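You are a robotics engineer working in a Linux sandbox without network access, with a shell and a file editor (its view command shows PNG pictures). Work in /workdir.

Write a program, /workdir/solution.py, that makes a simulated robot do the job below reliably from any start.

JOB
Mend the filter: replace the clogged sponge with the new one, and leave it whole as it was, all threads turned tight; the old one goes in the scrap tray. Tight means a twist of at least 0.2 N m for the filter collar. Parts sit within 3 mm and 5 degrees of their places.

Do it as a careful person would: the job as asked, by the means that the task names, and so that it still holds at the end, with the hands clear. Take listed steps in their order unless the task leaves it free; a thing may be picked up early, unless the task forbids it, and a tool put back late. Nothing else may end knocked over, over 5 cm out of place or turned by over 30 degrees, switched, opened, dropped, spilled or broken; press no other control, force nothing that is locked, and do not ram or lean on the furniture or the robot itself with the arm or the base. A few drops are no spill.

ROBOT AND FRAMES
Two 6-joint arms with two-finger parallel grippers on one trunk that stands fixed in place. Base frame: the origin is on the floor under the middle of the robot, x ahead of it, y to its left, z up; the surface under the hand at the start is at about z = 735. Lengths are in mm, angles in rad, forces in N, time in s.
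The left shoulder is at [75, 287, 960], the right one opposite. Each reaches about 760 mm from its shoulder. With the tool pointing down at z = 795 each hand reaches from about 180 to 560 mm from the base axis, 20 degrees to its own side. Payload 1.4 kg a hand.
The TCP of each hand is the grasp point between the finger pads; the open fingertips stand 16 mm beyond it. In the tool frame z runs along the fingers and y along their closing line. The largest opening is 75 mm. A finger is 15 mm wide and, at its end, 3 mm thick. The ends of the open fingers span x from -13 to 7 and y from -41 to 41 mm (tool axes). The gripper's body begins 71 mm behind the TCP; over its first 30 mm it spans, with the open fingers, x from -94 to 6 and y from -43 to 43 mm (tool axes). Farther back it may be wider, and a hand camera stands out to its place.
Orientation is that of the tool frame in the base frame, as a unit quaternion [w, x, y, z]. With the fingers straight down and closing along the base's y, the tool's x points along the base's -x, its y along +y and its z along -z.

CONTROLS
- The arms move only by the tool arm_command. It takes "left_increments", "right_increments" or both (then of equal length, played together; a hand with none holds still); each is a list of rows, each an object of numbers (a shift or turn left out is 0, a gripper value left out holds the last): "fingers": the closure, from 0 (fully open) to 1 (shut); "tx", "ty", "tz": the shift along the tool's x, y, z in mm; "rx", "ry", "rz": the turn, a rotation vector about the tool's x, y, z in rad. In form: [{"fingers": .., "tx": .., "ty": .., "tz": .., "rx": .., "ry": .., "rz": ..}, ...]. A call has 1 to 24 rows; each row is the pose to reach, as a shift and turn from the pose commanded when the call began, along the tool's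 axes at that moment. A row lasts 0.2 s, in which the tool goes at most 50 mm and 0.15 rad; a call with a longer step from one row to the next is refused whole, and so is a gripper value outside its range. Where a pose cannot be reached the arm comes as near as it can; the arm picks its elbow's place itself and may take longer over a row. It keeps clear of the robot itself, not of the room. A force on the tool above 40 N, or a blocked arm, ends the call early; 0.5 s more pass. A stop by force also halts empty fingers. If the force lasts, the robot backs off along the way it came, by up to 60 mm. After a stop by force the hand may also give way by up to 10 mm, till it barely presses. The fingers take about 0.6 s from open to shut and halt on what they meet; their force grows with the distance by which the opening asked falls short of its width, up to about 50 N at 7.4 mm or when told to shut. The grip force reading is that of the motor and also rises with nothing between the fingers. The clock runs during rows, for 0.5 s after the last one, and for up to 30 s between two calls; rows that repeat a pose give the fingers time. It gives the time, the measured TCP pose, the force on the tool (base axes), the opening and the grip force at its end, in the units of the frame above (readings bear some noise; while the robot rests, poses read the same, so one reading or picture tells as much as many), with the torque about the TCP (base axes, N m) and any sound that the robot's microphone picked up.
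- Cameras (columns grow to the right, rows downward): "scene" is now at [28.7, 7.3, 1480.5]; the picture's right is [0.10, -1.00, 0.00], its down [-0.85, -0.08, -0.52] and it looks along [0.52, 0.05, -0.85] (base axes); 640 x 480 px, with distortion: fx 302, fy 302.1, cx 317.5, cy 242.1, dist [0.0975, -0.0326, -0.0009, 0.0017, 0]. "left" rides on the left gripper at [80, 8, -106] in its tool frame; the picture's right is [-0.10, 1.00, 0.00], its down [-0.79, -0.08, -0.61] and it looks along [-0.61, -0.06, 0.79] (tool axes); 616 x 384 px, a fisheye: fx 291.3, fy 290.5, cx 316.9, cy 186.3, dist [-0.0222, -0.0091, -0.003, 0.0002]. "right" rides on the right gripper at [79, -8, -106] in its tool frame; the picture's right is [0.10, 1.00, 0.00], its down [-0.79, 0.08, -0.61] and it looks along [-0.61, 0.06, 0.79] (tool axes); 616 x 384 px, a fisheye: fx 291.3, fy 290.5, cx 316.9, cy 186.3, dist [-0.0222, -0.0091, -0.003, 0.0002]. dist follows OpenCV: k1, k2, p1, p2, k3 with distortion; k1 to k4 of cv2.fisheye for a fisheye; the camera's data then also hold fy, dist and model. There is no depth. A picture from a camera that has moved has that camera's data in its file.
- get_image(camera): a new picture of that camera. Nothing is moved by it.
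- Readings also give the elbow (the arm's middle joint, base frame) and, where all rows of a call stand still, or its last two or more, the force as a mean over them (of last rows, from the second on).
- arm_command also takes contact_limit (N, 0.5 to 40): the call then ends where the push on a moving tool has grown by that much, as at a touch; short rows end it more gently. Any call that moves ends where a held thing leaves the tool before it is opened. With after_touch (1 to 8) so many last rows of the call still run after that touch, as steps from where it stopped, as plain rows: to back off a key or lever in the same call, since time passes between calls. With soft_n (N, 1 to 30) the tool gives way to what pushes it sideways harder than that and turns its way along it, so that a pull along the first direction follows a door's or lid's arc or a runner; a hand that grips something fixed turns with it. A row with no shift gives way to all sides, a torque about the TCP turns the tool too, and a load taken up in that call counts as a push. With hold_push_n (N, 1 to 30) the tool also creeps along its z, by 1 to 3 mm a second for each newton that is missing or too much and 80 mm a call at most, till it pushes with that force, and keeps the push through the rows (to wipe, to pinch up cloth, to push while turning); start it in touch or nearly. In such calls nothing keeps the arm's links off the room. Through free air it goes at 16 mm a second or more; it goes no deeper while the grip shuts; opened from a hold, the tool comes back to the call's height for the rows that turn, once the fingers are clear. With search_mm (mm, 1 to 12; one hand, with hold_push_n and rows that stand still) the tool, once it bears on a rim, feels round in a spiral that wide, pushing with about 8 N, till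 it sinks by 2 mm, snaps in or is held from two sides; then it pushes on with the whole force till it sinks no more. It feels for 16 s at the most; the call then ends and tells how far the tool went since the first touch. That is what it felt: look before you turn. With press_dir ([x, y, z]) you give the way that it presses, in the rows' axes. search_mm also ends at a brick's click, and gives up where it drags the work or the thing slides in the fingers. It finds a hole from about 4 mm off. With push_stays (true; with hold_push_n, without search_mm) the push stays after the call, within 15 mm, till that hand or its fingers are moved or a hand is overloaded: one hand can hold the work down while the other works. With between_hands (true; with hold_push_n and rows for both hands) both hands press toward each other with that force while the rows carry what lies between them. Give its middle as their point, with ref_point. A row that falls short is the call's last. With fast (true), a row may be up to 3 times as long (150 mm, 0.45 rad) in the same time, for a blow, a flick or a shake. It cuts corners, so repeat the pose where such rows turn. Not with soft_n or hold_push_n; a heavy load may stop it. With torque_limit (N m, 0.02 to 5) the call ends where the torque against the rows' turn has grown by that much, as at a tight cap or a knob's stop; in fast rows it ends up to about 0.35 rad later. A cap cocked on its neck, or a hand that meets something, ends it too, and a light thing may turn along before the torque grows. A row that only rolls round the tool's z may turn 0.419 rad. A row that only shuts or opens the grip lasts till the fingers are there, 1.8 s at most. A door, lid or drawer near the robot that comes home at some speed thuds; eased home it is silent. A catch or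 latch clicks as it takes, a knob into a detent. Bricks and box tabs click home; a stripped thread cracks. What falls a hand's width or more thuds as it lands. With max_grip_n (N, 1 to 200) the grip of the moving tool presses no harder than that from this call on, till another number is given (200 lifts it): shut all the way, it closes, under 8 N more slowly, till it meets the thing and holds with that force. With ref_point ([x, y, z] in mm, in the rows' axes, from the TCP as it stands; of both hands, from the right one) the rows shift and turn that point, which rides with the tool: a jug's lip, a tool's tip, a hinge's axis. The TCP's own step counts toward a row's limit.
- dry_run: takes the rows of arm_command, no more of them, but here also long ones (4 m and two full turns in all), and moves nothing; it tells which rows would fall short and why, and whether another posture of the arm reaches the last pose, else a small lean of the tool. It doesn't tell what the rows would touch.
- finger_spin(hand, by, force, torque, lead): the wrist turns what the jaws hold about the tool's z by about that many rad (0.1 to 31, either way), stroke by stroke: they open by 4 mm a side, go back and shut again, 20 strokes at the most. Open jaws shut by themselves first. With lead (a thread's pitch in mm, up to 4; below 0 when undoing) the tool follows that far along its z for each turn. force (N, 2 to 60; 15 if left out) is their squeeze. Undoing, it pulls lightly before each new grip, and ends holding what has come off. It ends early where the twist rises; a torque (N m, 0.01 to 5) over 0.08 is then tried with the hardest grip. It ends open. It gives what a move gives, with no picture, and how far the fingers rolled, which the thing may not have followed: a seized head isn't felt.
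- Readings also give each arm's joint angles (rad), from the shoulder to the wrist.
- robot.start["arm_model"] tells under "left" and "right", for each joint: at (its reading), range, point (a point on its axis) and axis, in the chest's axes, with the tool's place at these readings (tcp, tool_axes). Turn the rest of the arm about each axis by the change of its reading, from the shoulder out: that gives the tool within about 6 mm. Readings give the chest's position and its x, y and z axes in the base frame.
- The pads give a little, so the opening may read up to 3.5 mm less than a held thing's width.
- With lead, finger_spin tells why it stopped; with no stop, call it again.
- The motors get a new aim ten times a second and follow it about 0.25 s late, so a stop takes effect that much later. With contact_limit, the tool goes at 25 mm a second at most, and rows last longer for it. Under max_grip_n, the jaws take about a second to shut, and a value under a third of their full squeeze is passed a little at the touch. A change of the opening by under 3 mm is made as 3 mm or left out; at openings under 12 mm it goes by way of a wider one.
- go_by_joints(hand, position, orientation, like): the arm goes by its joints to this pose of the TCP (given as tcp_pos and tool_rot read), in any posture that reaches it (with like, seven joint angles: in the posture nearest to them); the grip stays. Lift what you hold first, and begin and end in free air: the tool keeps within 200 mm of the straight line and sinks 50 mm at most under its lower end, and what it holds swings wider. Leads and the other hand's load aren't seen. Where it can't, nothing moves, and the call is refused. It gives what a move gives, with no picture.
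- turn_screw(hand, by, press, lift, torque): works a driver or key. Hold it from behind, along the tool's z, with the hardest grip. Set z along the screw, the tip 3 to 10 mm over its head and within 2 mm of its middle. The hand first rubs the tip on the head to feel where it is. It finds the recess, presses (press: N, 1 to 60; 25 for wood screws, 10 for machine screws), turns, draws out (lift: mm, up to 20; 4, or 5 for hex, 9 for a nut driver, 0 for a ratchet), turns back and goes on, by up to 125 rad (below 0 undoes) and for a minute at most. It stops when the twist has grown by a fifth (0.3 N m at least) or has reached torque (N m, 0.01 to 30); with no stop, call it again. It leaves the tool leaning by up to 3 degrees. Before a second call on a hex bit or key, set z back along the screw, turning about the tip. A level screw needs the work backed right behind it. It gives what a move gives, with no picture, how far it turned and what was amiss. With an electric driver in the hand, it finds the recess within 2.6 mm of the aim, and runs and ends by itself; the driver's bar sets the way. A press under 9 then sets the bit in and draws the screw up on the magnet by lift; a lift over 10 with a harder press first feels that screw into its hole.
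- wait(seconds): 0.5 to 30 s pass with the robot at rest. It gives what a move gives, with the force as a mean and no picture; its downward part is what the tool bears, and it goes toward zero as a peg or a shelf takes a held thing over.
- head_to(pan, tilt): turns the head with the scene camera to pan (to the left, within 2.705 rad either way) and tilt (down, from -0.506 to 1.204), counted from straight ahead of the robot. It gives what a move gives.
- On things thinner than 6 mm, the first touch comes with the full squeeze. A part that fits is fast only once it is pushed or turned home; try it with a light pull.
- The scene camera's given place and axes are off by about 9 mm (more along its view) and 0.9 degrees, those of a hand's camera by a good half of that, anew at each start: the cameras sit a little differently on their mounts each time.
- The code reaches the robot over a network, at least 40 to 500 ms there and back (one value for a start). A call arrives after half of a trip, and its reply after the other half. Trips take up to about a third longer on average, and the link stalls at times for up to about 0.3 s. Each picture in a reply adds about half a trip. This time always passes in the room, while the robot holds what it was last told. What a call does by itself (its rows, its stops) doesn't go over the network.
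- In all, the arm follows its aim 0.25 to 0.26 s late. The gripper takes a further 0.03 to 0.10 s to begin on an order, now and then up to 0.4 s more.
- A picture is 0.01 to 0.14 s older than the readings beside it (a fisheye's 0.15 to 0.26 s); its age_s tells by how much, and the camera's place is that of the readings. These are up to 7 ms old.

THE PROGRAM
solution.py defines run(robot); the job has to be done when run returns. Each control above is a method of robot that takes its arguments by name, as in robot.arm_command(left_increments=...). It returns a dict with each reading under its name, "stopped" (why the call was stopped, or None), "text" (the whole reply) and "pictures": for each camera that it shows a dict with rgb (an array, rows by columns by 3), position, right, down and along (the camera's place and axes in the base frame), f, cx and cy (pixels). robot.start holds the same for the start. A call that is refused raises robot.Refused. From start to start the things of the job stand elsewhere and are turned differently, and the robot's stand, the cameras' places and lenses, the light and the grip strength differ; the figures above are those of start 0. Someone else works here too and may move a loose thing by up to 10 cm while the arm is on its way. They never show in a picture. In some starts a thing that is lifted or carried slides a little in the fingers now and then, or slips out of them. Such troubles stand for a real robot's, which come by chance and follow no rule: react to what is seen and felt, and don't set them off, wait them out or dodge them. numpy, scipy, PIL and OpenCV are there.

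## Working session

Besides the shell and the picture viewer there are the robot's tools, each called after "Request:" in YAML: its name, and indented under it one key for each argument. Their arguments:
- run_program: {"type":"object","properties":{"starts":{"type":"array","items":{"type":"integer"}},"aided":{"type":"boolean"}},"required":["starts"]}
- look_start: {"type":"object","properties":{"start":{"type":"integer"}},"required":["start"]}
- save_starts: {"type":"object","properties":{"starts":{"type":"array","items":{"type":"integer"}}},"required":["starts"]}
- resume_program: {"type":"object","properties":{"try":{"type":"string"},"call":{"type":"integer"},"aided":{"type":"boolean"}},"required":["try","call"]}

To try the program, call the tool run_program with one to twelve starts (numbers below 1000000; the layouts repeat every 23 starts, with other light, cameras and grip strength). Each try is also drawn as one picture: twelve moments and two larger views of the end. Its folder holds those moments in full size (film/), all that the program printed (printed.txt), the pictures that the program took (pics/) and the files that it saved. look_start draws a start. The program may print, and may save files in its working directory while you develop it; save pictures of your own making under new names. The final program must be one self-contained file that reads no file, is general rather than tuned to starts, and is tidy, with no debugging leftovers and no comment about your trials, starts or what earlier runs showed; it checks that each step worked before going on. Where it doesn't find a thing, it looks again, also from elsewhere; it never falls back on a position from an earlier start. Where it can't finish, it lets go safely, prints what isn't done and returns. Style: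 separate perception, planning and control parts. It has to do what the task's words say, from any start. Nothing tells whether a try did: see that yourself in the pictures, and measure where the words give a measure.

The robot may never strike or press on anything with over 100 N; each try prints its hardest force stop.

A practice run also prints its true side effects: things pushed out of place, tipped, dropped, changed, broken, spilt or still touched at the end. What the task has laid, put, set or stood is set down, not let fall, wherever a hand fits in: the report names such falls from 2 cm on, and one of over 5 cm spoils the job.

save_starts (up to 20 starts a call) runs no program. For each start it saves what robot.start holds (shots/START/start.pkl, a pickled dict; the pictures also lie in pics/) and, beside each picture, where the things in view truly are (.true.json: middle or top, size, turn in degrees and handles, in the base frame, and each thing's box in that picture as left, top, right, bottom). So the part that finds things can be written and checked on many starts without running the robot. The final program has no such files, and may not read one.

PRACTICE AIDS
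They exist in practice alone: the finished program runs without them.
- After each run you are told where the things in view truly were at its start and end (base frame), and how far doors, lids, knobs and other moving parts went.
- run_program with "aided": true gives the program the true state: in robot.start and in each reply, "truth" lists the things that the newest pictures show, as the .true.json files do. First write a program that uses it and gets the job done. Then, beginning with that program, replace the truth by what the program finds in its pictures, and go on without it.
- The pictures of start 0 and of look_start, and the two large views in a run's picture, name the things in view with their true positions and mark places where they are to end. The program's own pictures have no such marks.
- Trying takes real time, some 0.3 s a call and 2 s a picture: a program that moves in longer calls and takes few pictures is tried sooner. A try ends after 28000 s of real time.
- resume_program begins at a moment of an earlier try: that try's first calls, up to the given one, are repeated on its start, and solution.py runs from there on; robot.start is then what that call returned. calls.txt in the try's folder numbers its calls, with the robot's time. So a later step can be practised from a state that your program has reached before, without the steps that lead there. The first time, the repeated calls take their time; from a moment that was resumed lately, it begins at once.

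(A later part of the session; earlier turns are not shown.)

```bash
cd /workdir; cat src/c_*.py src/d_*.py
```

```text
# =============================================================================
# Perception: the gripper as its own camera sees it
# =============================================================================

FULL_OPENING = 75.0
TIP_REACH = 16.0  # the fingertips stand this far beyond the TCP
# Outline of a finger from its camera, in tool axes with y from the pad: outer edge, tip, back edge.
FINGER_OUTLINE = np.array([(6, 18.2, -37.5), (6, 7.1, -11), (6, 2.4, 16), (6, 0, 16), (-8, 0, 16), (-33.8, 0, -21.5)])
FINGER_PIECES = (
    [(x, y, z) for z, back, thick in ((17, -9, 3.4), (-11, -28, 8.2)) for x in (7, back) for y in (-0.7, thick)],
    [(x, y, z) for z, back, thick in ((-11, -28, 8.2), (-45, -52, 23), (-66, -70, 26))
     for x in (7, back) for y in (-0.7, thick)],
)
GRIPPER_BODY = [(x, y, z) for x in (-94, 7) for y in (-43, 43) for z in (-110, -58)]


class Gripper:
    """The fingers and their body as convex pieces, for telling what they hide."""

    def __init__(self, tool, opening):
        self.pose = tool
        pieces = [(np.array(piece, float) + (0, opening / 2, 0)) * (1, side, 1)
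                  for piece in FINGER_PIECES for side in (-1, 1)]
        self.planes = [ConvexHull(piece).equations for piece in pieces + [GRIPPER_BODY]]

    def hits(self, origin, rays):
        start, local = self.pose.local(origin), rays @ self.pose.R
        depth = np.full(len(rays), np.inf)
        for planes in self.planes:
            speed = local @ planes[:, :3].T
            speed[np.abs(speed) < 1e-9] = 1e-9
            t = -(planes[:, :3] @ start + planes[:, 3]) / speed
            enter = np.where(speed < 0, t, -np.inf).max(axis=1)
            leave = np.where(speed > 0, t, np.inf).min(axis=1)
            depth = np.minimum(depth, np.where((enter <= leave) & (enter > 0), enter, np.inf))
        return depth, None


def finger_outline(opening):
    """Points on the outline of both fingers, with tangents that run the same way round each."""
    shares = (np.linspace(0.05, 0.9, 10), np.linspace(0.1, 0.9, 10), (0.4, 0.5, 0.6), (0.3, 0.5, 0.7),
              np.linspace(0.1, 1.0, 12))
    points, tangents = [], []
    for side in (-1, 1):
        corners = (FINGER_OUTLINE + (0, opening / 2, 0)) * (1, side, 1)
        for start, end, along in list(zip(corners, corners[1:], shares))[:5 if opening > 40 else 3]:
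            points += [start + share * (end - start) for share in along]
            tangents += [side * unit(end - start)] * len(along)
    return np.array(points), np.array(tangents)


def calibrate_mount(nominal, shots):
    """The camera's true pose on the gripper, from pictures of the fingers: [(picture, opening)].

    Returns the pose and the share of the fingers' outline that was found.
    """
    views = [(View(picture, nominal), *finger_outline(opening)) for picture, opening in shots]

    def mount(error):
        return Pose(nominal.p + error[:3], turn(error[3:] / 200) @ nominal.R)

    def project(error):
        for view, _, _ in views:
            view.pose = mount(error)
        return [view.project(points) for view, points, _ in views]

    def evidence(error, reach):
        found = []
        for (view, points, tangents), pixels in zip(views, project(error)):
            normals = unit(view.project(points + 0.1 * tangents) - pixels)[:, ::-1] * (-1, 1)
            found.append(Edges(view, pixels, normals, np.full(len(points), "dark"), reach))
        return found

    steps = np.arange(-13.5, 13.6, 1.5)
    grid = np.stack(np.meshgrid(steps, steps, steps), axis=-1).reshape(-1, 3)
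    score = np.mean([edges.match(view.project(points[None] - grid[:, None]), 2.0)[1].mean(axis=1)
                     for edges, (view, points, _) in zip(evidence(np.zeros(6), 34), views)], axis=0)
    error = np.r_[grid[np.argmax(score - 0.0003 * (grid ** 2).sum(axis=1))], 0, 0, 0]
    stiffness = np.diag(np.array([4.0, 4.0, 4.0, 1.1, 1.1, 1.1]) ** -2)
    for blur in (2.5, 2.0, 1.5, 1.2, 1.0, 1.0):
        found = evidence(error, 7)
        miss, belief = map(np.concatenate, zip(*[edges.match(edges.pixels, blur) for edges in found]))
        jacobian = np.column_stack([
            np.concatenate([((pixels - edges.pixels) * edges.normals).sum(axis=1) / 0.1
                            for pixels, edges in zip(project(error + 0.1 * e), found)]) for e in np.eye(6)])
        weighted = jacobian.T * belief
        error += np.linalg.solve(weighted @ jacobian + stiffness, weighted @ miss - stiffness @ error)
    return mount(error), float(belief.mean())


# =============================================================================
# Perception: the things of the job
# =============================================================================

BOARD_Z = 744.0
BOARD_HALF = (310.0, 275.0)
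LEAFLET_FACE = Pose((138, 0, 130), turn((0, -1.047, 0)))  # in the board's frame; its x runs up the page
LEAFLET_HALF = (150.0, 210.0)
TRAY_HALF, TRAY_RIM, TRAY_FLOOR = 60.0, 22.0, 4.0

# Shapes as stacks of (radius, bottom, top, colour), from each part's own underside.
FOOT = [(54.6, 0, 10.7, "dark"), (30.4, 10.7, 40, "dark")]
POST = [(12.0, 40, 106, "dark"), (7.5, 106, 122, "dark")]
OLD_SPONGE = [(29, 0, 50, "brown")]
NEW_SPONGE = [(29, 0, 50, "blue")]
COLLAR = [(21.9, -0.7, 14.4, "green")]
TUBE = [(15.6, 0.5, 16.6, "pale"), (11.3, 16.6, 86, "pale")]
NECK_TOP, POST_TOP = (high for _, _, high, _ in POST)

# The robot's own mounting plate and the mast of its head.
TRUNK = (Box(Pose((31, 0, 760)), (112, 402, 161)), Box(Pose((-10, 0, 1200)), (45, 45, 320)))

GOOD_MATCH, GOOD_FIT = 0.25, 0.42


class Part(Body):
    """A part of the filter. Its pose is None while it is not known where it is."""

    def __init__(self, name, shape, seat, grip_height, grip_width, soft=False):
        super().__init__(shape, None)
        self.name = name
        self.seat = seat  # height of its underside in the finished filter
        self.grip_height, self.grip_width = grip_height, grip_width
        self.soft = soft  # it is squashed to its grip width, not gripped hard

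    @property
    def reversible(self):
        return len(self.shape) == 1

    def resting_poses(self, point):
        """The ways in which it can stand or lie on the board at a point."""
        ground = level(point) + UP * BOARD_Z
        slope = (self.shape[-1][0] - self.radius) / (self.height - self.shape[0][2] + 1.0)
        turns = np.arange(0, np.pi if self.reversible else 2 * np.pi, np.pi / 8)
        lying = [Pose.along(ground + UP * self.radius - heading(yaw) * self.height / 2, heading(yaw) + UP * slope)
                 for yaw in turns]
        return [Pose(ground)] + lying


class Filter(Body):
    """The foot with the parts that sit on it."""

    name, soft, reversible = "filter", False, False

    def __init__(self, parts):
        super().__init__(FOOT, None)
        self.levels = {}
        for part in parts:
            self.add(part, part.seat)

    @property
    def handle(self):
        """The height and the width at which it can be gripped as a whole."""
        return max([(self.levels[part] + part.grip_height, part.grip_width) for part in self.levels if not part.soft],
                   default=(113.0, 21.0))

    def add(self, part, height):
        self.levels[part] = height
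        self._restack()

    def remove(self, part):
        if part in self.levels:
            part.pose = self.pose.raised(self.levels.pop(part))
            self._restack()

    def without(self, part):
        return Body(self._stack([other for other in self.levels if other is not part]), self.pose)

    def resting_poses(self, point):
        return [Pose(level(point) + UP * BOARD_Z)]

    def _stack(self, parts):
        shape = FOOT + [(radius, low + self.levels[part], high + self.levels[part], colour)
                        for part in parts for radius, low, high, colour in part.shape]
        covered = max(high for _, _, high, _ in shape)
        return shape + [(radius, max(low, covered), high, colour) for radius, low, high, colour in POST
                        if high > covered + 3]

    def _restack(self):
        self.shape = self._stack(self.levels)


class Scene:
    """What is known of where things are."""

    def __init__(self):
        self.old_sponge = Part("clogged sponge", OLD_SPONGE, 40.0, 36.0, 55.0, soft=True)
        self.new_sponge = Part("new sponge", NEW_SPONGE, 40.0, 36.0, 55.0, soft=True)
        self.collar = Part("collar", COLLAR, 90.0, 19.0, 42.0)
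        self.tube = Part("lift tube", TUBE, 108.0, 72.0, 20.0)
        self.parts = (self.old_sponge, self.new_sponge, self.collar, self.tube)
        self.filter = Filter((self.old_sponge, self.collar, self.tube))
        self.board = self.leaflet = self.tray = None
        self.carried = set()

    def place_board(self, pose):
        self.board = pose
        self.leaflet = Box(pose * LEAFLET_FACE.raised(-90), (LEAFLET_HALF[0] + 5, LEAFLET_HALF[1] + 5, 95))

    def place_tray(self, pose):
        self.tray = Box(pose.raised(TRAY_RIM / 2), (TRAY_HALF, TRAY_HALF, TRAY_RIM / 2))

    def pose_of(self, part):
        return self.filter.pose.raised(self.filter.levels[part]) if part in self.filter.levels else part.pose

    def host_of(self, part):
        return self.filter if part in self.filter.levels else part

    def in_tray(self, part):
        if self.tray is None or part in self.filter.levels or part in self.carried or part.pose is None:
            return False
        x, y, z = self.tray.pose.local(part.middle)
        return max(abs(x), abs(y)) < TRAY_HALF - 20 and z < 32

    def solids(self, *but):
        """All that stands on the board or belongs to the trunk."""
        loose = [part for part in self.parts if part not in self.filter.levels and part not in self.carried]
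        return [solid for solid in (self.filter, self.leaflet, self.tray, *loose, *TRUNK)
                if solid is not None and solid.pose is not None and solid not in but]

    def over_board(self, points, border):
        return (np.abs(self.board.local(points)[:, :2]) < np.add(BOARD_HALF, border)).all(axis=1)

    def floor_points(self, step, border=0.0):
        """Points on the board, and up to border beyond it, where something can stand."""
        points = self.board.apply(plane_grid(BOARD_HALF[0] + border, BOARD_HALF[1] + border, step))
        return points[self.leaflet.distance(points + UP * 10) > 0]


def match_rectangles(view, rectangles, places, yaws, step):
    """The pose on the board's plane at which rectangles best enclose what their images show.

    Each rectangle is (frame, half sizes, image). Returns the pose and its contrast, from 0 to 1.
    """
    along = np.linspace(-0.85, 0.85, 7)
    sides = [(np.column_stack([0 * along + x + y * along, 0 * along + y + x * along, 0 * along]), np.array([x, y, 0]))
             for x, y in ((1, 0), (-1, 0), (0, 1), (0, -1))]
    size = max(max(half) for _, half, _ in rectangles)

    def contrast(places, yaw, band):
        total = 0.0
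        for frame, half, image in rectangles:
            for sign in (-1, 1):
                probes = frame.apply(np.vstack([edge * (*half, 0) + sign * band * out for edge, out in sides]))
                pixels = view.project(probes @ turn(UP * yaw).T + places[:, None])
                total -= sign * (view.sample(image, pixels) * view.sample(view.clear(), pixels)).mean(axis=1)
        return total / len(rectangles)

    while True:
        scores = np.array([contrast(places, yaw, max(step, 7.0)) + contrast(places, yaw, max(2 * step, 12.0))
                           for yaw in yaws]) / 2
        row, column = np.unravel_index(scores.argmax(), scores.shape)
        if step < 3:
            return Pose.upright(places[column], yaws[row]), float(scores.max())
        step /= 2
        places, yaws = places[column] + plane_grid(3 * step, 3 * step, step), yaws[row] + np.arange(-3, 4) * step / size


def find_board(view):
    """The work board with its leaflet, or None."""
    paper = ((view.tone[..., 2] > 0) & (view.tone[..., 1] > -0.2)).astype(np.float32)
    rectangles = [(Pose(), BOARD_HALF, view.share("board")), (LEAFLET_FACE, LEAFLET_HALF, paper)]
    places = plane_grid(300, 560, 24) + (480, 0, BOARD_Z)
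    pose, contrast = match_rectangles(view, rectangles, places, np.arange(-1.5, 1.51, 0.09), 24)
    return pose if contrast > 0.2 else None


def find_tray(view, scene, points):
    """The tray near one of these points and how clearly it shows, or None."""
    others = scene.solids(scene.tray, scene.old_sponge)
    for solid in others:
        points = points[solid.distance(points + UP * 5) > 0.7 * TRAY_HALF]
    points = points[view.open_to(points, [solid for solid in others if isinstance(solid, Box)])]
    if not len(points):
        return None, 0.0
    metal = (1 - view.share("board")) * (1 - view.share("blue")) * (view.tone[..., 2] > -1.0)
    rectangle = (Pose(UP * 0.6 * TRAY_RIM), (TRAY_HALF, TRAY_HALF), metal.astype(np.float32))
    pose, contrast = match_rectangles(view, [rectangle], points, np.arange(0, np.pi / 2, 0.2), 10)
    return (pose if contrast > 0.3 else None), contrast


def find_body(view, shape, poses, shifts, others, slack=12.0, lean=0.06):
    """The shape as it shows near one of these poses, moved by one of the shifts; or None."""
    guesses = sorted((Body(shape, pose).seek(view, shifts, others) for pose in poses), key=lambda body: -body.match)
    found = [body.fit(view, slack, lean, others).fit(view, 4.0, lean / 2, others)
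             for body in guesses[:4] if body.match > max(GOOD_MATCH, 0.7 * guesses[0].match)]
    best = max(found, key=lambda body: body.quality + body.match, default=None)
    return best if best and best.quality > GOOD_FIT else None


def find_anywhere(view, scene, thing):
    """A thing wherever it shows on the board, standing or lying; or None."""
    others = scene.solids(thing, *([] if thing is scene.tube else [scene.tray]))
    points = scene.floor_points(5.0, 50.0)
    points = points[view.shows(view.project(points))]
    if not len(points):
        return None
    centre = points[np.linalg.norm(points - np.median(points, axis=0), axis=1).argmin()]
    rough = Body(thing.shape, Pose(centre)).seek(view, points - centre, others)
    return find_body(view, thing.shape, thing.resting_poses(rough.pose.p), plane_grid(50, 50, 4.0), others, lean=0.1)


def find_held(view, part, pose, opening):
    """A part between the fingers, near the pose at which it was taken; or None."""
    squash = min(1.0, opening / (2 * part.radius)) if part.soft else 1.0
    body = Body(part.shape, pose, squash).fit(view, 2.0, 0.05)
    if body.quality < 0.55:
        slides = np.arange(-24, 25, 1.5)[:, None] * pose.axis
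        for pitch in (0, -0.2, 0.2, -0.4, 0.4):
            slid = Body(part.shape, pose.turned(turn(pose.R[:, 1] * pitch), view.gripper.pose.p), squash)
            if slid.seek(view, slides).fit(view, 2.5, 0.1).quality > body.quality + 0.08:
                body = slid
    return body if body.quality > 0.5 else None


def find_level(view, scene, part, low, high):
    """The height between low and high at which a part shows on the filter's axis, or None."""
    rest = scene.filter.without(part)
    body = Body(part.shape, rest.pose).seek(view, np.arange(low, high + 0.1)[:, None] * rest.pose.axis)
    body.fit(view, 2.0, 0.01, [Body(FOOT, rest.pose)])
    place = rest.pose.local(body.pose.p)
    return float(place[2]) if body.match > GOOD_MATCH and body.quality > GOOD_FIT and norm(place[:2]) < 5 else None
```

```bash
cd /workdir; cat src/e_*.py
```

```text
# =============================================================================
# Planning: postures, grips and routes
# =============================================================================

class Trouble(Exception):
    """A step went wrong in a way that another attempt may mend."""


REST = np.array([-0.55, -0.25, 1.75, 1.4, 1.57, 0.0])  # folded, and swung out of the other arm's way
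STIFFNESS = np.array([80.0, 80.0, 80.0, 10.0, 10.0, 10.0])  # N m of torque to a rad by which a joint's command leads
ROOM = 32.0  # clearance that is wanted round an arm
HOLD_RADIUS = 45.0  # where on the foot's disc the second hand presses
# Tilts of the hand with which each part may be held, the best first.
COLLAR_TILTS = (0.25, 0.12, 0.36)
TUBE_TILTS = (0.18, 0.3, 0.45)
SPONGE_TILTS = (0.25, 0.4, 0.55, 0.7, 0.85, 0.1)


def tool_frame(position, yaw, tilt=0.0, tilt_yaw=None):
    """The tool pointing down with its body toward yaw, its fingers then swung by tilt toward tilt_yaw."""
    upright = turn(UP * yaw) @ np.diag([-1.0, 1.0, -1.0])
    return Pose(position, turn(heading((yaw if tilt_yaw is None else tilt_yaw) - np.pi / 2) * tilt) @ upright)


def grip_at(height, tilt, inset=3.5):
    """The tool in a part's own frame; the inset puts the part's axis well within the pads."""
    return tool_frame((-inset, 0, height), 0.0, tilt)


def beads(start, end, radius, count):
    return [(*point, radius) for point in np.linspace(start, end, count)]


# Spheres (x, y, z, radius) in tool axes; a finger's y counts from its pad.
FINGER_BEADS = np.array(
    [(2, 1.5, 12, 4), (-4, 1.5, 12, 4), (1, 2.5, 3, 5), (-10, 2.5, 3, 5)] + beads((0, 4, -9), (-19, 4, -9), 6, 3)
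    + beads((-2, 7, -23), (-28, 7, -23), 8, 3) + beads((-4, 10, -39), (-48, 10, -39), 11, 4)
    + beads((-6, 13, -56), (-88, 13, -56), 14, 5))
HAND_BEADS = np.array(
    [bead for y in (-31, -10, 10, 31) for bead in beads((-6, y, -73), (-92, y, -73), 13, 5)]
    + [(-82, 0, -94, 18)] + beads((-44, 0, -95), (-44, 0, -175), 33, 4)
    + beads((0, 0, -116), (66, 0, -116), 11, 5) + [(86, 0, -113, 22)])


class Kinematics:
    """An arm's chain of joints, from the robot's own description of it."""

    def __init__(self, model, chest):
        self.used = [i for i, (low, high) in enumerate(model["range"]) if high > low]
        self.home = np.array(model["at"])[self.used]
        self.limits = np.array(model["range"])[self.used]
        self.points = chest.apply(np.array(model["point"])[self.used])
        self.axes = unit(np.array(model["axis"])[self.used]) @ chest.R.T
        self.tool = chest * Pose(model["tcp"], Rotation.from_matrix(np.array(model["tool_axes"]).T).as_matrix())
        self.shoulder = self.points[0]

    def chain(self, q):
        """The tool's pose, and a point on each joint's axis and that axis."""
        R, shift = np.eye(3), np.zeros(3)
        points, axes = np.empty((6, 3)), np.empty((6, 3))
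        for i in range(6):
            points[i], axes[i] = R @ self.points[i] + shift, R @ self.axes[i]
            R = R @ turn(self.axes[i] * (q[i] - self.home[i]))
            shift = points[i] - R @ self.points[i]
        return Pose(shift, R) * self.tool, points, axes

    def forward(self, q):
        return self.chain(q)[0]

    def jacobian(self, q):
        """The TCP's shift and the tool's turn for each joint, as columns."""
        tool, points, axes = self.chain(q)
        return np.cross(axes, tool.p - points).T, axes.T

    def inverse(self, pose, seed):
        """Joint angles that come nearest to the pose, and the miss (mm, with 200 mm to a rad)."""
        q = np.array(seed, float)
        for _ in range(30):
            tool, points, axes = self.chain(q)
            miss = np.r_[pose.p - tool.p, 200 * rotvec(pose.R @ tool.R.T)]
            if norm(miss) < 0.02:
                break
            jacobian = np.vstack([np.cross(axes, tool.p - points).T, 200 * axes.T])
            step = jacobian.T @ np.linalg.solve(jacobian @ jacobian.T + 30 * np.eye(6), miss)
            moved = np.clip(q + step * min(1.0, 0.5 / np.abs(step).max()), *(self.limits + (-0.12, 0.12)).T)
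            if np.abs(moved - q).max() < 1e-5:
                break
            q = moved
        return q, norm(miss)

    def spheres(self, q, opening):
        """Spheres (x, y, z, radius) that cover the hand, the wrist and both long links."""
        tool, points, axes = self.chain(q)
        fingers = FINGER_BEADS + (0, opening / 2, 0, 0)
        hand = np.vstack([fingers, fingers * (1, -1, 1, 1), HAND_BEADS])
        hand[:, :3] = tool.apply(hand[:, :3])
        wrist = tool.apply((-44, 0, -168))
        links = (beads(wrist + 58 * axes[4], wrist + 80 * axes[4], 40, 2)
                 + beads(points[3] - 15 * axes[3], points[3] + 15 * axes[3], 38, 2)
                 + beads(points[3], points[2], 42, 7)[1:] + beads(points[2], points[1], 52, 5)[:-1])
        return np.vstack([hand, links])


def sphere_gaps(spheres, others):
    return (cdist(spheres[:, :3], others[:, :3]) - others[:, 3]).min(axis=1) - spheres[:, 3]


def cheapest(options, failure):
    """Of options that are (cost, choice), the choice that costs least."""
    cost, choice = min(options, key=lambda option: option[0], default=(np.inf, None))
    if np.isinf(cost):
        raise Trouble(failure)
    return choice


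class Planner:
    """Chooses arms, grips, places and routes that are in reach and clear of the scene."""

    def __init__(self, scene, arms):
        self.scene, self.arms = scene, arms

    def other(self, arm):
        return self.arms[arm is self.arms[0]]

    def gaps(self, spheres, ignore, other_spheres):
        """The room round each sphere."""
        centres = spheres[:, :3]
        room = np.min([centres[:, 2] - BOARD_Z] + [solid.distance(centres) for solid in self.scene.solids(*ignore)], axis=0)
        return np.minimum(room - spheres[:, 3], sphere_gaps(spheres, other_spheres) - 8)

    def rate(self, arm, tool, opening, ignore=(), seed=None):
        """The cost of a pose with the other arm at rest (inf if it can't be had), and its joint angles."""
        azimuth = arm.azimuth(tool.p)
        q, miss = arm.solve(tool, np.array([-arm.side * azimuth, 0.6, 1.6, 0.7, 1.57, 0]) if seed is None else seed)
        margin = np.minimum(q - arm.kinematics.limits[:, 0], arm.kinematics.limits[:, 1] - q).min()
        if miss > 1 or margin < 0.06 or q[2] < 0.5:
            return np.inf, q
        spheres = arm.spheres(q, opening)
        gaps = self.gaps(spheres, ignore, self.other(arm).spheres(REST, FULL_OPENING))
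        wanted = np.clip(0.25 * np.linalg.norm(spheres[:, :3] - tool.p, axis=1), 2, ROOM)
        shortages = np.array([(0.2 - margin) / 0.1, (1.0 - q[2]) / 0.25, (wanted - gaps).max() / 8])
        return (float((np.maximum(shortages, 0) ** 2).sum()) if gaps.min() > -1 else np.inf), q

    # --- looking ---

    def viewpoints(self, arm, target, thing=None):
        """Rated joint angles from which the hand's camera sees a point."""
        solids, azimuth = self.scene.solids(thing), arm.azimuth(target)
        corners = target + np.array([(0, 0, 0), (30, 0, 0), (-30, 0, 0), (0, 30, 0), (0, -30, 0)])
        for distance, slant, spin in itertools.product((310, 380, 450), (0.6, 0.73, 0.45, 0.95), (0, -0.5, 0.5, -1, 1, -1.5, 1.5)):
            eye = target + distance * (UP * np.cos(slant) - heading(azimuth + spin) * np.sin(slant))
            tool = tool_frame(eye, azimuth + spin, max(0.25, slant - 0.5))
            cost, q = self.rate(arm, tool.shifted(-tool.R @ arm.mount.p), FULL_OPENING)
            hidden = np.any([solid.hits(eye, unit(corners - eye))[0] < distance - 30 for solid in solids], axis=0)
            yield cost + 6 * hidden.mean() + distance / 150 + 3 * abs(slant - 0.6) + 0.6 * abs(spin), q

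    # --- taking and placing ---

    def stations(self, arm, pose, grip, rise, ignore, opening=FULL_OPENING):
        """Rated frames of a part at a pose, spun about its axis, to hold it by a grip there and rise mm above."""
        if pose.standing:
            azimuth = arm.azimuth(pose.p)
            frames = [(abs(spin), Pose.upright(pose.p, azimuth + spin)) for spin in np.arange(-2.4, 2.41, 0.4)]
        else:
            frames = [(0.0, Pose.along(pose.p, pose.axis) * Pose.upright((0, 0, 0), bearing(pose.axis) + spin))
                      for spin in (0, np.pi)]
        for cost, frame in frames:
            low, q = self.rate(arm, frame * grip, opening, ignore)
            if np.isfinite(low):
                yield 0.7 * cost + low + 0.5 * self.rate(arm, (frame * grip).shifted(UP * rise), opening, ignore, q)[0], frame

    def station_cost(self, *arguments):
        return min((cost for cost, _ in self.stations(*arguments)), default=np.inf)

    def pick_arguments(self, part):
        """How far the hand rises over a part that it takes, and what it may come close to."""
        if part in self.scene.filter.levels:
            return POST_TOP + 22 - self.scene.filter.levels[part], (self.scene.filter,)
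        return 55.0, (part,)

    def transfer(self, part, tilts):
        """The arm and the grip with which a part is best taken and brought to where it belongs, or None."""
        scene, best, least = self.scene, None, np.inf
        if not scene.pose_of(part).standing:
            return None
        for arm, tilt in itertools.product(self.arms, tilts):
            grip = grip_at(part.grip_height, tilt)
            cost = 4 * abs(tilt - tilts[0]) + self.station_cost(arm, scene.pose_of(part), grip, *self.pick_arguments(part))
            if cost < least:
                cost += min((extra for extra, _ in self.deliveries(arm, part, grip)), default=np.inf)
            if cost < least:
                best, least = (arm, grip), cost
        return best

    def deliveries(self, arm, part, grip):
        """Rated frames in which a part, held by a grip, is brought to where it belongs."""
        scene = self.scene
        if part is scene.old_sponge:
            return self.stations(arm, self.tray_place(arm), grip, 45, (scene.tray, part))
        seat = scene.filter.pose.raised(part.seat)
        if part is scene.collar:
            return [(cost, Pose.upright(seat.p, high)) for cost, (_, high) in self.sweeps(arm, grip)]
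        return self.stations(arm, seat, grip, POST_TOP + 25 - part.seat, (scene.filter, part))

    def tray_place(self, arm):
        middle = level(self.scene.tray.pose.p) + UP * (BOARD_Z + TRAY_FLOOR)
        way = level(middle - arm.kinematics.shoulder)
        return Pose(middle - unit(way) * np.clip(norm(way) - 560, 0, 14))

    def free_places(self, arm, part, count=10):
        """Rated poses on the board to stand a part, well away from all else."""
        points = self.scene.floor_points(20.0, -45.0)
        room = np.min([solid.distance(points + UP * height) for solid in self.scene.solids(part) for height in (5, 140)],
                      axis=0)
        reach = np.linalg.norm(level(points - arm.kinematics.shoulder), axis=1)
        way = np.linalg.norm(points - self.scene.filter.pose.p, axis=1)
        cost = (np.maximum(105 - room, 0) / 22) ** 2 + (np.abs(reach - 370) / 110) ** 2 + way / 250
        return [(cost[i], Pose(points[i])) for i in np.argsort(cost)[:3 * count:3]]

    def parking(self, arm, part, grip, count=10):
        """Rated frames in which a part, held by a grip, can be stood on the board."""
        return [(cost + extra, frame) for cost, place in self.free_places(arm, part, count)
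                for extra, frame in self.stations(arm, place, grip, 50, (part,))]

    def landings(self, arm, part, grip, lying):
        """Rated frames in which to leave a part: upright, leaning so little that it rocks upright, or handily lying."""
        topple = np.arctan2(part.radius, part.height / 2)
        for cost, place in self.free_places(arm, part, 3):
            for lean in np.array([0, 0.28, 0.55] if lying else [0]) * topple * np.sign(grip.axis[0]):
                leaning = Pose(UP * part.radius * abs(np.sin(lean)), turn((0, lean, 0)))
                for extra, frame in self.stations(arm, place, leaning * grip, 50, (part,)):
                    yield cost + extra + 3 * abs(lean) / topple, frame * leaning
            for away in (-1.9, 1.9, np.pi) if lying else ():
                axis = heading(arm.azimuth(place.p) + away)
                pose = Pose.along(place.p + UP * part.radius - axis * part.height / 2, axis)
                for extra, frame in self.stations(arm, pose, grip, 50, (part,)):
                    yield cost + extra + 18, frame

    def rearrangement(self, part):
        """For a part that lies or is hard to get at: the arm and grip to move it with, and its frames from and to."""
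        pose = self.scene.pose_of(part)
        if pose.standing:
            poses, heights, tilts = [pose], [part.grip_height], np.arange(-0.9, 1.1, 0.15)
        else:
            poses = [pose] + [Pose.along(pose.apply(UP * part.height), -pose.axis)] * part.reversible
            heights, tilts = (0.55 * part.height, 0.78 * part.height), np.outer((-1, 1), np.arange(0.7, 2.4, 0.15)).ravel()
        picks = []
        for arm, height, tilt in itertools.product(self.arms, heights, tilts):
            grip = grip_at(height, tilt, 2.0 if pose.standing else np.sign(tilt) * max(18 - part.shape[-1][0], 0))
            cost, frame = min((option for pose in poses for option in self.stations(arm, pose, grip, *self.pick_arguments(part))),
                              key=lambda option: option[0], default=(np.inf, None))
            picks.append((cost + 1.5 * abs(tilt), arm, grip, frame))
        options = [(np.inf, None)]
        for cost, arm, grip, frame in sorted(picks, key=lambda option: option[0]):
            if cost < min(option[0] for option in options) - 2:
                options += [(cost + extra, (arm, grip, frame, landing))
                            for extra, landing in self.landings(arm, part, grip, not pose.standing)]
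        return cheapest(options, f"no hand can get at the {part.name}")

    # --- work on the filter ---

    def overreach(self, points):
        """By how much a filter at these points is too far off for both hands to work on it."""
        reach = [np.linalg.norm(level(points - arm.kinematics.shoulder), axis=-1) for arm in self.arms]
        return np.maximum(np.minimum(*reach) - 480, np.maximum(*reach) - 610)

    def removal(self):
        """For bringing the filter nearer: the arm, its grip, the filter's frame, and the way to a free place."""
        foot = self.scene.filter
        ways = level(self.scene.floor_points(10.0, -60.0) - foot.pose.p)
        room = np.min([solid.distance(foot.pose.p + share * ways + UP * 5) for solid in self.scene.solids(foot)
                       for share in (0.5, 1.0)], axis=0)
        way = ways[np.argmin(np.linalg.norm(ways, axis=1) + 4 * np.maximum(self.overreach(foot.pose.p + ways) + 14, 0)
                             + 2 * np.maximum(85 - room, 0))]
        options = []
        for arm, tilt in itertools.product(self.arms, np.arange(0.2, 1.0, 0.12)):
            grip = grip_at(foot.handle[0], tilt)
            options += [(cost + 3 * tilt + self.rate(arm, frame.shifted(way) * grip, FULL_OPENING, (foot,))[0], (arm, grip, frame, way))
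                        for cost, frame in self.stations(arm, foot.pose, grip, 50, (foot,))]
        return cheapest(options, "the filter is out of reach")

    @staticmethod
    def softness(arm, q):
        """How far the command has to lead the TCP for each newton of upright force (mm)."""
        shifts, _ = arm.kinematics.jacobian(q + arm.offset)
        return norm(shifts @ arm.straining(UP, q))

    def holds(self, arm):
        """Rated poses, in the foot's frame, with the shut fingertips on the foot's disc."""
        foot = self.scene.filter
        azimuth = arm.azimuth(foot.pose.p)
        stack = Body(foot.shape[1:], foot.pose)
        for side, lean, skew, spin in itertools.product(np.arange(-1.8, 1.81, 0.45), (0.42, 0.55, 0.68), (-0.65, 0, 0.65),
                                                        np.arange(-1.6, 1.61, 0.8)):
            tip = UP * FOOT[0][2] - heading(azimuth + side) * HOLD_RADIUS
            hold = tool_frame(tip, azimuth + spin, lean, azimuth + side + skew).raised(-TIP_REACH)
            cost, q = self.rate(arm, hold.shifted(foot.pose.p), 0.0, (foot,))
            if np.isfinite(cost):
                spheres = arm.spheres(q, 0.0)
                gaps = stack.distance(spheres[:, :3]) - spheres[:, 3]
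                wanted = np.clip(0.2 * np.linalg.norm(spheres[:, :3] - foot.pose.p - tip, axis=1), 4, 14)
                if gaps.min() > 3:
                    yield cost + self.softness(arm, q) + max((wanted - gaps).max() / 3, 0) ** 2, hold, q

    def pulls(self, arm):
        """Rated frames and grips for pulling the tube off."""
        tube = self.scene.tube
        for tilt in TUBE_TILTS:
            grip = grip_at(tube.grip_height, tilt)
            for cost, frame in self.stations(arm, self.scene.pose_of(tube), grip, 60, (self.scene.filter,), 45.0):
                q = self.rate(arm, frame * grip, 45.0)[1]
                yield cost + self.softness(arm, q), frame, grip, q

    def tug(self, shunned):
        """For pulling the tube: the holding arm and its pose on the foot, and the pulling arm's frame and grip."""
        options = []
        for holder in self.arms:
            puller = self.other(holder)
            holds = sorted(self.holds(holder), key=lambda option: option[0])[:60]
            pulls = sorted(self.pulls(puller), key=lambda option: option[0])[:12]
            holding = [np.vstack([holder.spheres(q + holder.straining(-UP * push, q), 0.0) for push in (0, 25)])
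                       for _, _, q in holds]
            for pull_cost, frame, grip, q in pulls:
                pulling = np.vstack([puller.spheres(q + puller.straining(UP * pull, q), 45.0) for pull in (0, 35)])
                for (hold_cost, hold, _), spheres in zip(holds, holding):
                    gap = sphere_gaps(spheres, pulling).min()
                    again = sum(arm is holder and hold.gap(tried)[1] < 0.4 for arm, tried in shunned)
                    cost = pull_cost + hold_cost + max((ROOM - gap) / 10, 0) ** 2 + 3 * again
                    options.append((cost if gap > 5 else np.inf, (holder, hold, frame, grip)))
        return cheapest(options, "the two hands can't both get at the filter")

    def sweeps(self, arm, grip):
        """Rated pairs of yaws between which a hand can swing the collar."""
        collar, foot = self.scene.collar, self.scene.filter
        yaws = arm.azimuth(foot.pose.p) + np.arange(-1.75, 1.76, 0.25)
        down, up = ([self.rate(arm, Pose.upright(foot.pose.p + UP * height, yaw) * grip, 62.0, (foot, collar))[0] for yaw in yaws]
                    for height in (collar.seat + 2, POST_TOP + 22))
        return [(max(down[first:last + 1]) + 0.2 * (up[first] + up[last]) + 16 / (yaws[last] - yaws[first]), (yaws[first], yaws[last]))
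                for first, last in itertools.combinations(range(len(yaws)), 2) if last - first >= 5]

    def strokes(self, arms):
        """For turning the collar: the arm, its grip, and the yaws between which it can sweep."""
        options = []
        for arm, tilt in itertools.product(arms, COLLAR_TILTS):
            grip = grip_at(self.scene.collar.grip_height, tilt)
            options += [(cost + 8 * abs(tilt - COLLAR_TILTS[0]), (arm, grip, *yaws)) for cost, yaws in self.sweeps(arm, grip)]
        return cheapest(options, "no hand can turn the collar")

    # --- routes ---

    def detours(self, arm, q):
        """Ways out of a posture: up or to the arm's own side, folding the arm, or both."""
        def fold(q, share):
            return q + share * np.r_[0, (REST - q)[1:]]

        ways = [[], [fold(q, 0.4)], [fold(q, 1.0)]]
        for shift in ((0, 0, 60), (0, 0, 130), (0, 110 * arm.side, 15)):
            raised, miss = arm.solve(arm.pose_at(q).shifted(shift), q)
            limits = arm.kinematics.limits
            if miss < 1 and raised[2] > 0.5 and (raised > limits[:, 0] + 0.04).all() and (raised < limits[:, 1] - 0.04).all():
                ways += [[raised], [raised, fold(raised, 0.6)]]
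        return ways

    def route(self, arm, goal, opening):
        """Joint angles, a row apart, from where the arm is to a goal."""
        other = self.other(arm)
        other_spheres = np.vstack([other.spheres(q, other.opening) for q in (other.q, other.q + other.lead)])

        def room(q):
            return self.gaps(arm.spheres(q, opening), (), other_spheres).min()

        def rows(corners):
            path = [corners[0]]
            for start, end in zip(corners, corners[1:]):
                shift, angle = arm.pose_at(start).gap(arm.pose_at(end))
                path += list(np.linspace(start, end, int(max(shift / 34, angle / 0.11, np.abs(end - start).max() / 0.12)) + 2)[1:])
            return path

        ends = [(arm.pose_at(q).p, room(q)) for q in (arm.q, goal)]
        paths = sorted((rows([arm.q] + out + back[::-1] + [goal])
                        for out in self.detours(arm, arm.q) for back in self.detours(arm, goal)), key=len)
        best, least = paths[0], np.inf
        for path in paths:
            shortage = 0.0
            for q in path[1:-1]:
                tcp = arm.pose_at(q).p
                wanted = min([ROOM] + [gap - 1 + 0.15 * norm(tcp - end) for end, gap in ends])
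                shortage = max(shortage, wanted - room(q))
                if shortage >= least:
                    break
            if shortage < least:
                best, least = path, shortage
            if least <= 0:
                break
        return best[1:]
```

```bash
cd /workdir; cat src/f_*.py
```

```text
# =============================================================================
# Control: the arms
# =============================================================================

# How far each joint's command has to lead before friction lets it follow (rad).
DEAD_BAND = np.array([0.008, 0.021, 0.022, 0.022, 0.016, 0.014])
SENSES = np.array(list(itertools.product((-1, 1), repeat=6)))
ROW_SHIFT, ROW_TURN, MAX_ROWS = 45.0, 0.14, 24


class Stopped(Trouble):
    """The robot ended a move early."""


class Link:
    """The robot's controls, keeping the newest readings."""

    def __init__(self, robot):
        self.robot = robot
        self.readings = dict(robot.start)
        self.sounds = ""
        self.arms = (Arm(self, "left"), Arm(self, "right"))

    def call(self, control, **arguments):
        try:
            reply = getattr(self.robot, control)(**arguments)
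        except self.robot.Refused as refusal:
            raise Trouble(f"{control} was refused: {refusal}") from refusal
        self.readings.update(reply)
        self.sounds += " ".join(re.findall(r"heard:.*", reply["text"]))
        if "time" in reply:
            for arm in self.arms:
                arm.read()
        return reply

    def picture(self, camera):
        return self.call("get_image", camera=camera)["pictures"][camera]

    def play(self, plans, fingers=None, **options):
        """Command the joint angles that plans gives for each arm, in turn."""
        arms, spaced = list(plans), []
        last = np.array([arm.q + arm.lead for arm in arms])
        for command in np.stack([plans[arm] for arm in arms], axis=1):
            steps = [arm.kinematics.forward(a).gap(arm.kinematics.forward(b)) for arm, a, b in zip(arms, last, command)]
            count = int(1.1 * np.max(np.array(steps) / (ROW_SHIFT, ROW_TURN))) + 1
            spaced += list(np.linspace(last, command, count + 1)[1:])
            last = command
        part = np.array_split(spaced, (len(spaced) - 1) // MAX_ROWS + 1)[0]
        rows = {f"{arm.name}_increments": arm.rows(part[:, i], fingers) for i, arm in enumerate(arms)}
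        reply = self.call("arm_command", **rows, **options)
        short = re.search(r"as far as the arm can: row (\d+)", reply["text"])
        done = int(short.group(1)) if short else len(part)
        for i, arm in enumerate(arms):
            arm.lead = part[done - 1, i] - arm.q
        if reply["stopped"]:
            for arm in self.arms:
                arm.lead = np.zeros(6)
            # Foam that gives way in the grip is taken for lost, though the fingers are still round it.
            lost = re.search(r"row (\d+).*left the tool", reply["stopped"])
            if not lost or arms[0].opening < 30:
                raise Stopped(reply["stopped"])
            done = int(lost.group(1))
        elif short:
            raise Stopped("a pose was out of reach")
        if done < len(spaced):
            self.play({arm: np.array(spaced)[done:, i] for i, arm in enumerate(arms)}, fingers, **options)


class Arm:
    """One arm: calibrated poses, and moves that make up for its joints' friction."""

    def __init__(self, link, name):
        start = link.robot.start
        self.link, self.name = link, name
        self.side = 1 if name == "left" else -1
        chest = Pose(start["chest position"], np.array(start["chest axes"]).T)
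        self.kinematics = Kinematics(start["arm_model"][name], chest)
        self.offset = np.zeros(6)  # true joint angles minus read ones
        self.shift = np.zeros(3)  # from the arm's own reckoning to the scene's frame
        self.lead = np.zeros(6)  # commanded joint angles minus read ones
        self.load = self.grip = None  # the part that it carries, and the tool in that part's frame
        self.q = None
        self.read()
        picture = start["pictures"][name]
        axes = np.column_stack([picture["right"], picture["down"], picture["along"]])
        self.nominal_mount = self.tool.inverse() * Pose(picture["position"], Rotation.from_matrix(axes).as_matrix())
        self.mount = self.nominal_mount
        self.finger_shots = [(picture, self.opening)]
        self.sightings = []

    # --- state ---

    def read(self):
        readings = self.link.readings
        w, x, y, z = readings[f"{self.name}_tool_rot"]
        tool = Pose(readings[f"{self.name}_tcp_pos"], Rotation.from_quat([x, y, z, w]).as_matrix())
        q = self.kinematics.inverse(tool, np.array(readings[f"{self.name}_joint angles"])[self.kinematics.used])[0]
        if self.q is not None:
            self.lead = self.lead - (q - self.q)
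        self.q = q
        self.opening = float(readings[f"{self.name}_grip_width"])
        self.torque = np.array(readings[f"{self.name}_ft_torque"])

    def pose_at(self, q):
        return self.kinematics.forward(q + self.offset).shifted(self.shift)

    @property
    def tool(self):
        return self.pose_at(self.q)

    @property
    def load_pose(self):
        return self.tool * self.grip.inverse()

    def azimuth(self, point):
        return bearing(point - self.kinematics.shoulder)

    def solve(self, pose, seed=None):
        """Read joint angles that put the tool at this pose, and by how much they miss it."""
        q, miss = self.kinematics.inverse(pose.shifted(-self.shift), (self.q if seed is None else seed) + self.offset)
        return q - self.offset, miss

    def spheres(self, q, opening):
        """Spheres that cover the arm and its load."""
        spheres = self.kinematics.spheres(q + self.offset, opening) + (*self.shift, 0)
        if not self.load:
            return spheres
        rims = [UP * height + radius * heading(yaw) for radius, low, high, _ in self.load.shape
                for height in (low, high) for yaw in np.arange(0, 6.2, np.pi / 4)]
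        points = (self.pose_at(q) * self.grip.inverse()).apply(rims + [(0, 0, 0)])
        return np.vstack([spheres, np.column_stack([points, np.zeros(len(points))])])

    def straining(self, force, q):
        """The lead of each joint that makes the tool exert a force (N)."""
        return force @ self.kinematics.jacobian(q + self.offset)[0] / 1000 / STIFFNESS

    # --- the hand's camera ---

    def view(self):
        picture = self.link.picture(self.name)
        if len(self.finger_shots) < 3 and self.opening > 70 and not self.load:
            self.finger_shots.append((picture, self.opening))
            mount, found = calibrate_mount(self.nominal_mount, self.finger_shots)
            if found > 0.5:
                self.mount = mount
        tool = self.tool
        return View(picture, tool * self.mount, Gripper(tool, self.opening))

    def calibrate(self, pose, lean_error, height_error):
        """Refine the joint offsets from a thing that was just seen at pose and stands upright on the board.

        Returns its pose as the refined arm sees it.
        """
        in_tool = self.tool.inverse() * pose
        self.sightings = self.sightings[-29:] + [(self.q, in_tool, np.array([lean_error, lean_error, height_error]))]

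        def misfit(offset):
            rows = [offset / 0.035]
            for age, (q, seen, error) in enumerate(reversed(self.sightings)):
                placed = self.kinematics.forward(q + offset) * seen
                rows.append(np.r_[placed.axis[:2], placed.p[2] - BOARD_Z] / error / (1 + 0.15 * age))
            return np.concatenate(rows)

        for _ in range(4 if len(self.sightings) == 1 else 2):
            here = misfit(self.offset)
            jacobian = np.column_stack([(misfit(self.offset + 1e-4 * e) - here) / 1e-4 for e in np.eye(6)])
            weighted = jacobian.T / (1 + (here / 3) ** 2)
            self.offset = self.offset - np.linalg.solve(weighted @ jacobian, weighted @ here)
        return self.tool * in_tool

    # --- motion ---

    def rows(self, commands, fingers):
        """Commanded joint angles as the rows of one call."""
        origin = self.kinematics.forward(self.q + self.lead).inverse()
        rows = []
        for command in commands:
            step = origin * self.kinematics.forward(command)
            row = dict(zip(("tx", "ty", "tz", "rx", "ry", "rz"), map(float, np.r_[step.p, rotvec(step.R)])))
            if fingers is not None:
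                row["fingers"] = float(np.clip(1 - fingers / FULL_OPENING, 0, 1))
            rows.append(row)
        return rows

    def play(self, commands, fingers=None, **options):
        self.link.play({self: commands}, fingers, **options)

    def trace(self, poses):
        """Joint angles for a run of poses."""
        path = [self.q]
        for pose in poses:
            q, miss = self.solve(pose, path[-1])
            if miss > 3:
                raise Trouble(f"the {self.name} hand can't reach its pose")
            path.append(q)
        return path[1:]

    def follow(self, path, fingers=None):
        """Run along these joint angles through free air, leading each joint by its dead band."""
        path = np.vstack([self.q, path])
        lead, commands = np.clip(self.lead, -DEAD_BAND, DEAD_BAND), []
        for i in range(1, len(path)):
            ahead = path[min(i + 1, len(path) - 1)] - path[max(i - 2, 0)]
            lead = np.where(np.abs(ahead) > 0.15 * DEAD_BAND, np.sign(ahead) * DEAD_BAND, lead)
            commands.append(path[i] + lead)
        self.play(commands + [commands[-1]] * 2 + [path[-1] + 0.3 * lead], fingers)

    def move(self, pose, pace=25.0, fingers=None):
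        """Go straight to a pose, pace mm to a row."""
        origin = self.tool
        shift, angle = origin.gap(pose)
        shares = np.linspace(0, 1, int(max(shift, 250 * angle) / pace) + 2)[1:]
        self.follow(self.trace(origin.toward(pose, share) for share in shares), fingers)

    def _descent(self, q):
        """Joint steps for a short way straight down on which every joint slides."""
        shifts, turns = self.kinematics.jacobian(q + self.offset)
        jacobian = np.vstack([shifts, 100 * turns])
        straight = np.linalg.solve(jacobian.T @ jacobian + 300 * np.eye(6), -16 * shifts[2])
        steps = SENSES * np.maximum(SENSES * straight, 1.3 * DEAD_BAND)
        errors = (steps - straight) @ jacobian.T * (1, 1, 0.4, 1, 1, 1)
        return steps[np.linalg.norm(errors, axis=1).argmin()]

    def settle(self, pose, tolerance=1.0, blocked=12.0):
        """Come down on a pose from a little above, all joints sliding, till the readings agree with it.

        A tool that stays more than blocked mm over the pose is taken to rest on something and isn't driven harder.
        """
        goal = self.trace([pose])[0]
        step = self._descent(goal)
        band = np.sign(step) * DEAD_BAND
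        for _ in range(3):
            shift, angle = self.tool.gap(pose)
            if shift < tolerance and angle < 0.015 * tolerance:
                return
            down = np.linspace(goal - step - band, goal + band, 4)
            self.play([down[0], *down, down[-1], down[-1], goal + 0.3 * band])
            if self.tool.p[2] - pose.p[2] < blocked:
                self.lead = 0.3 * band

    def bear(self, path, force, **options):
        """Run along these joint angles while the tool exerts a force."""
        commands = []
        for i, q in enumerate(path):
            ahead = path[min(i + 1, len(path) - 1)] - path[max(i - 1, 0)]
            commands.append(q + np.clip(ahead / 0.3, -DEAD_BAND, DEAD_BAND) + self.straining(force, q))
        self.play(commands + [commands[-1]], **options)

    def relax(self, fingers=None):
        """Take all strain off the joints."""
        self.play([self.q] * 2, fingers)

    def set_fingers(self, opening, squeeze=200.0):
        self.play([self.q + self.lead] * 2, opening, max_grip_n=squeeze)
```

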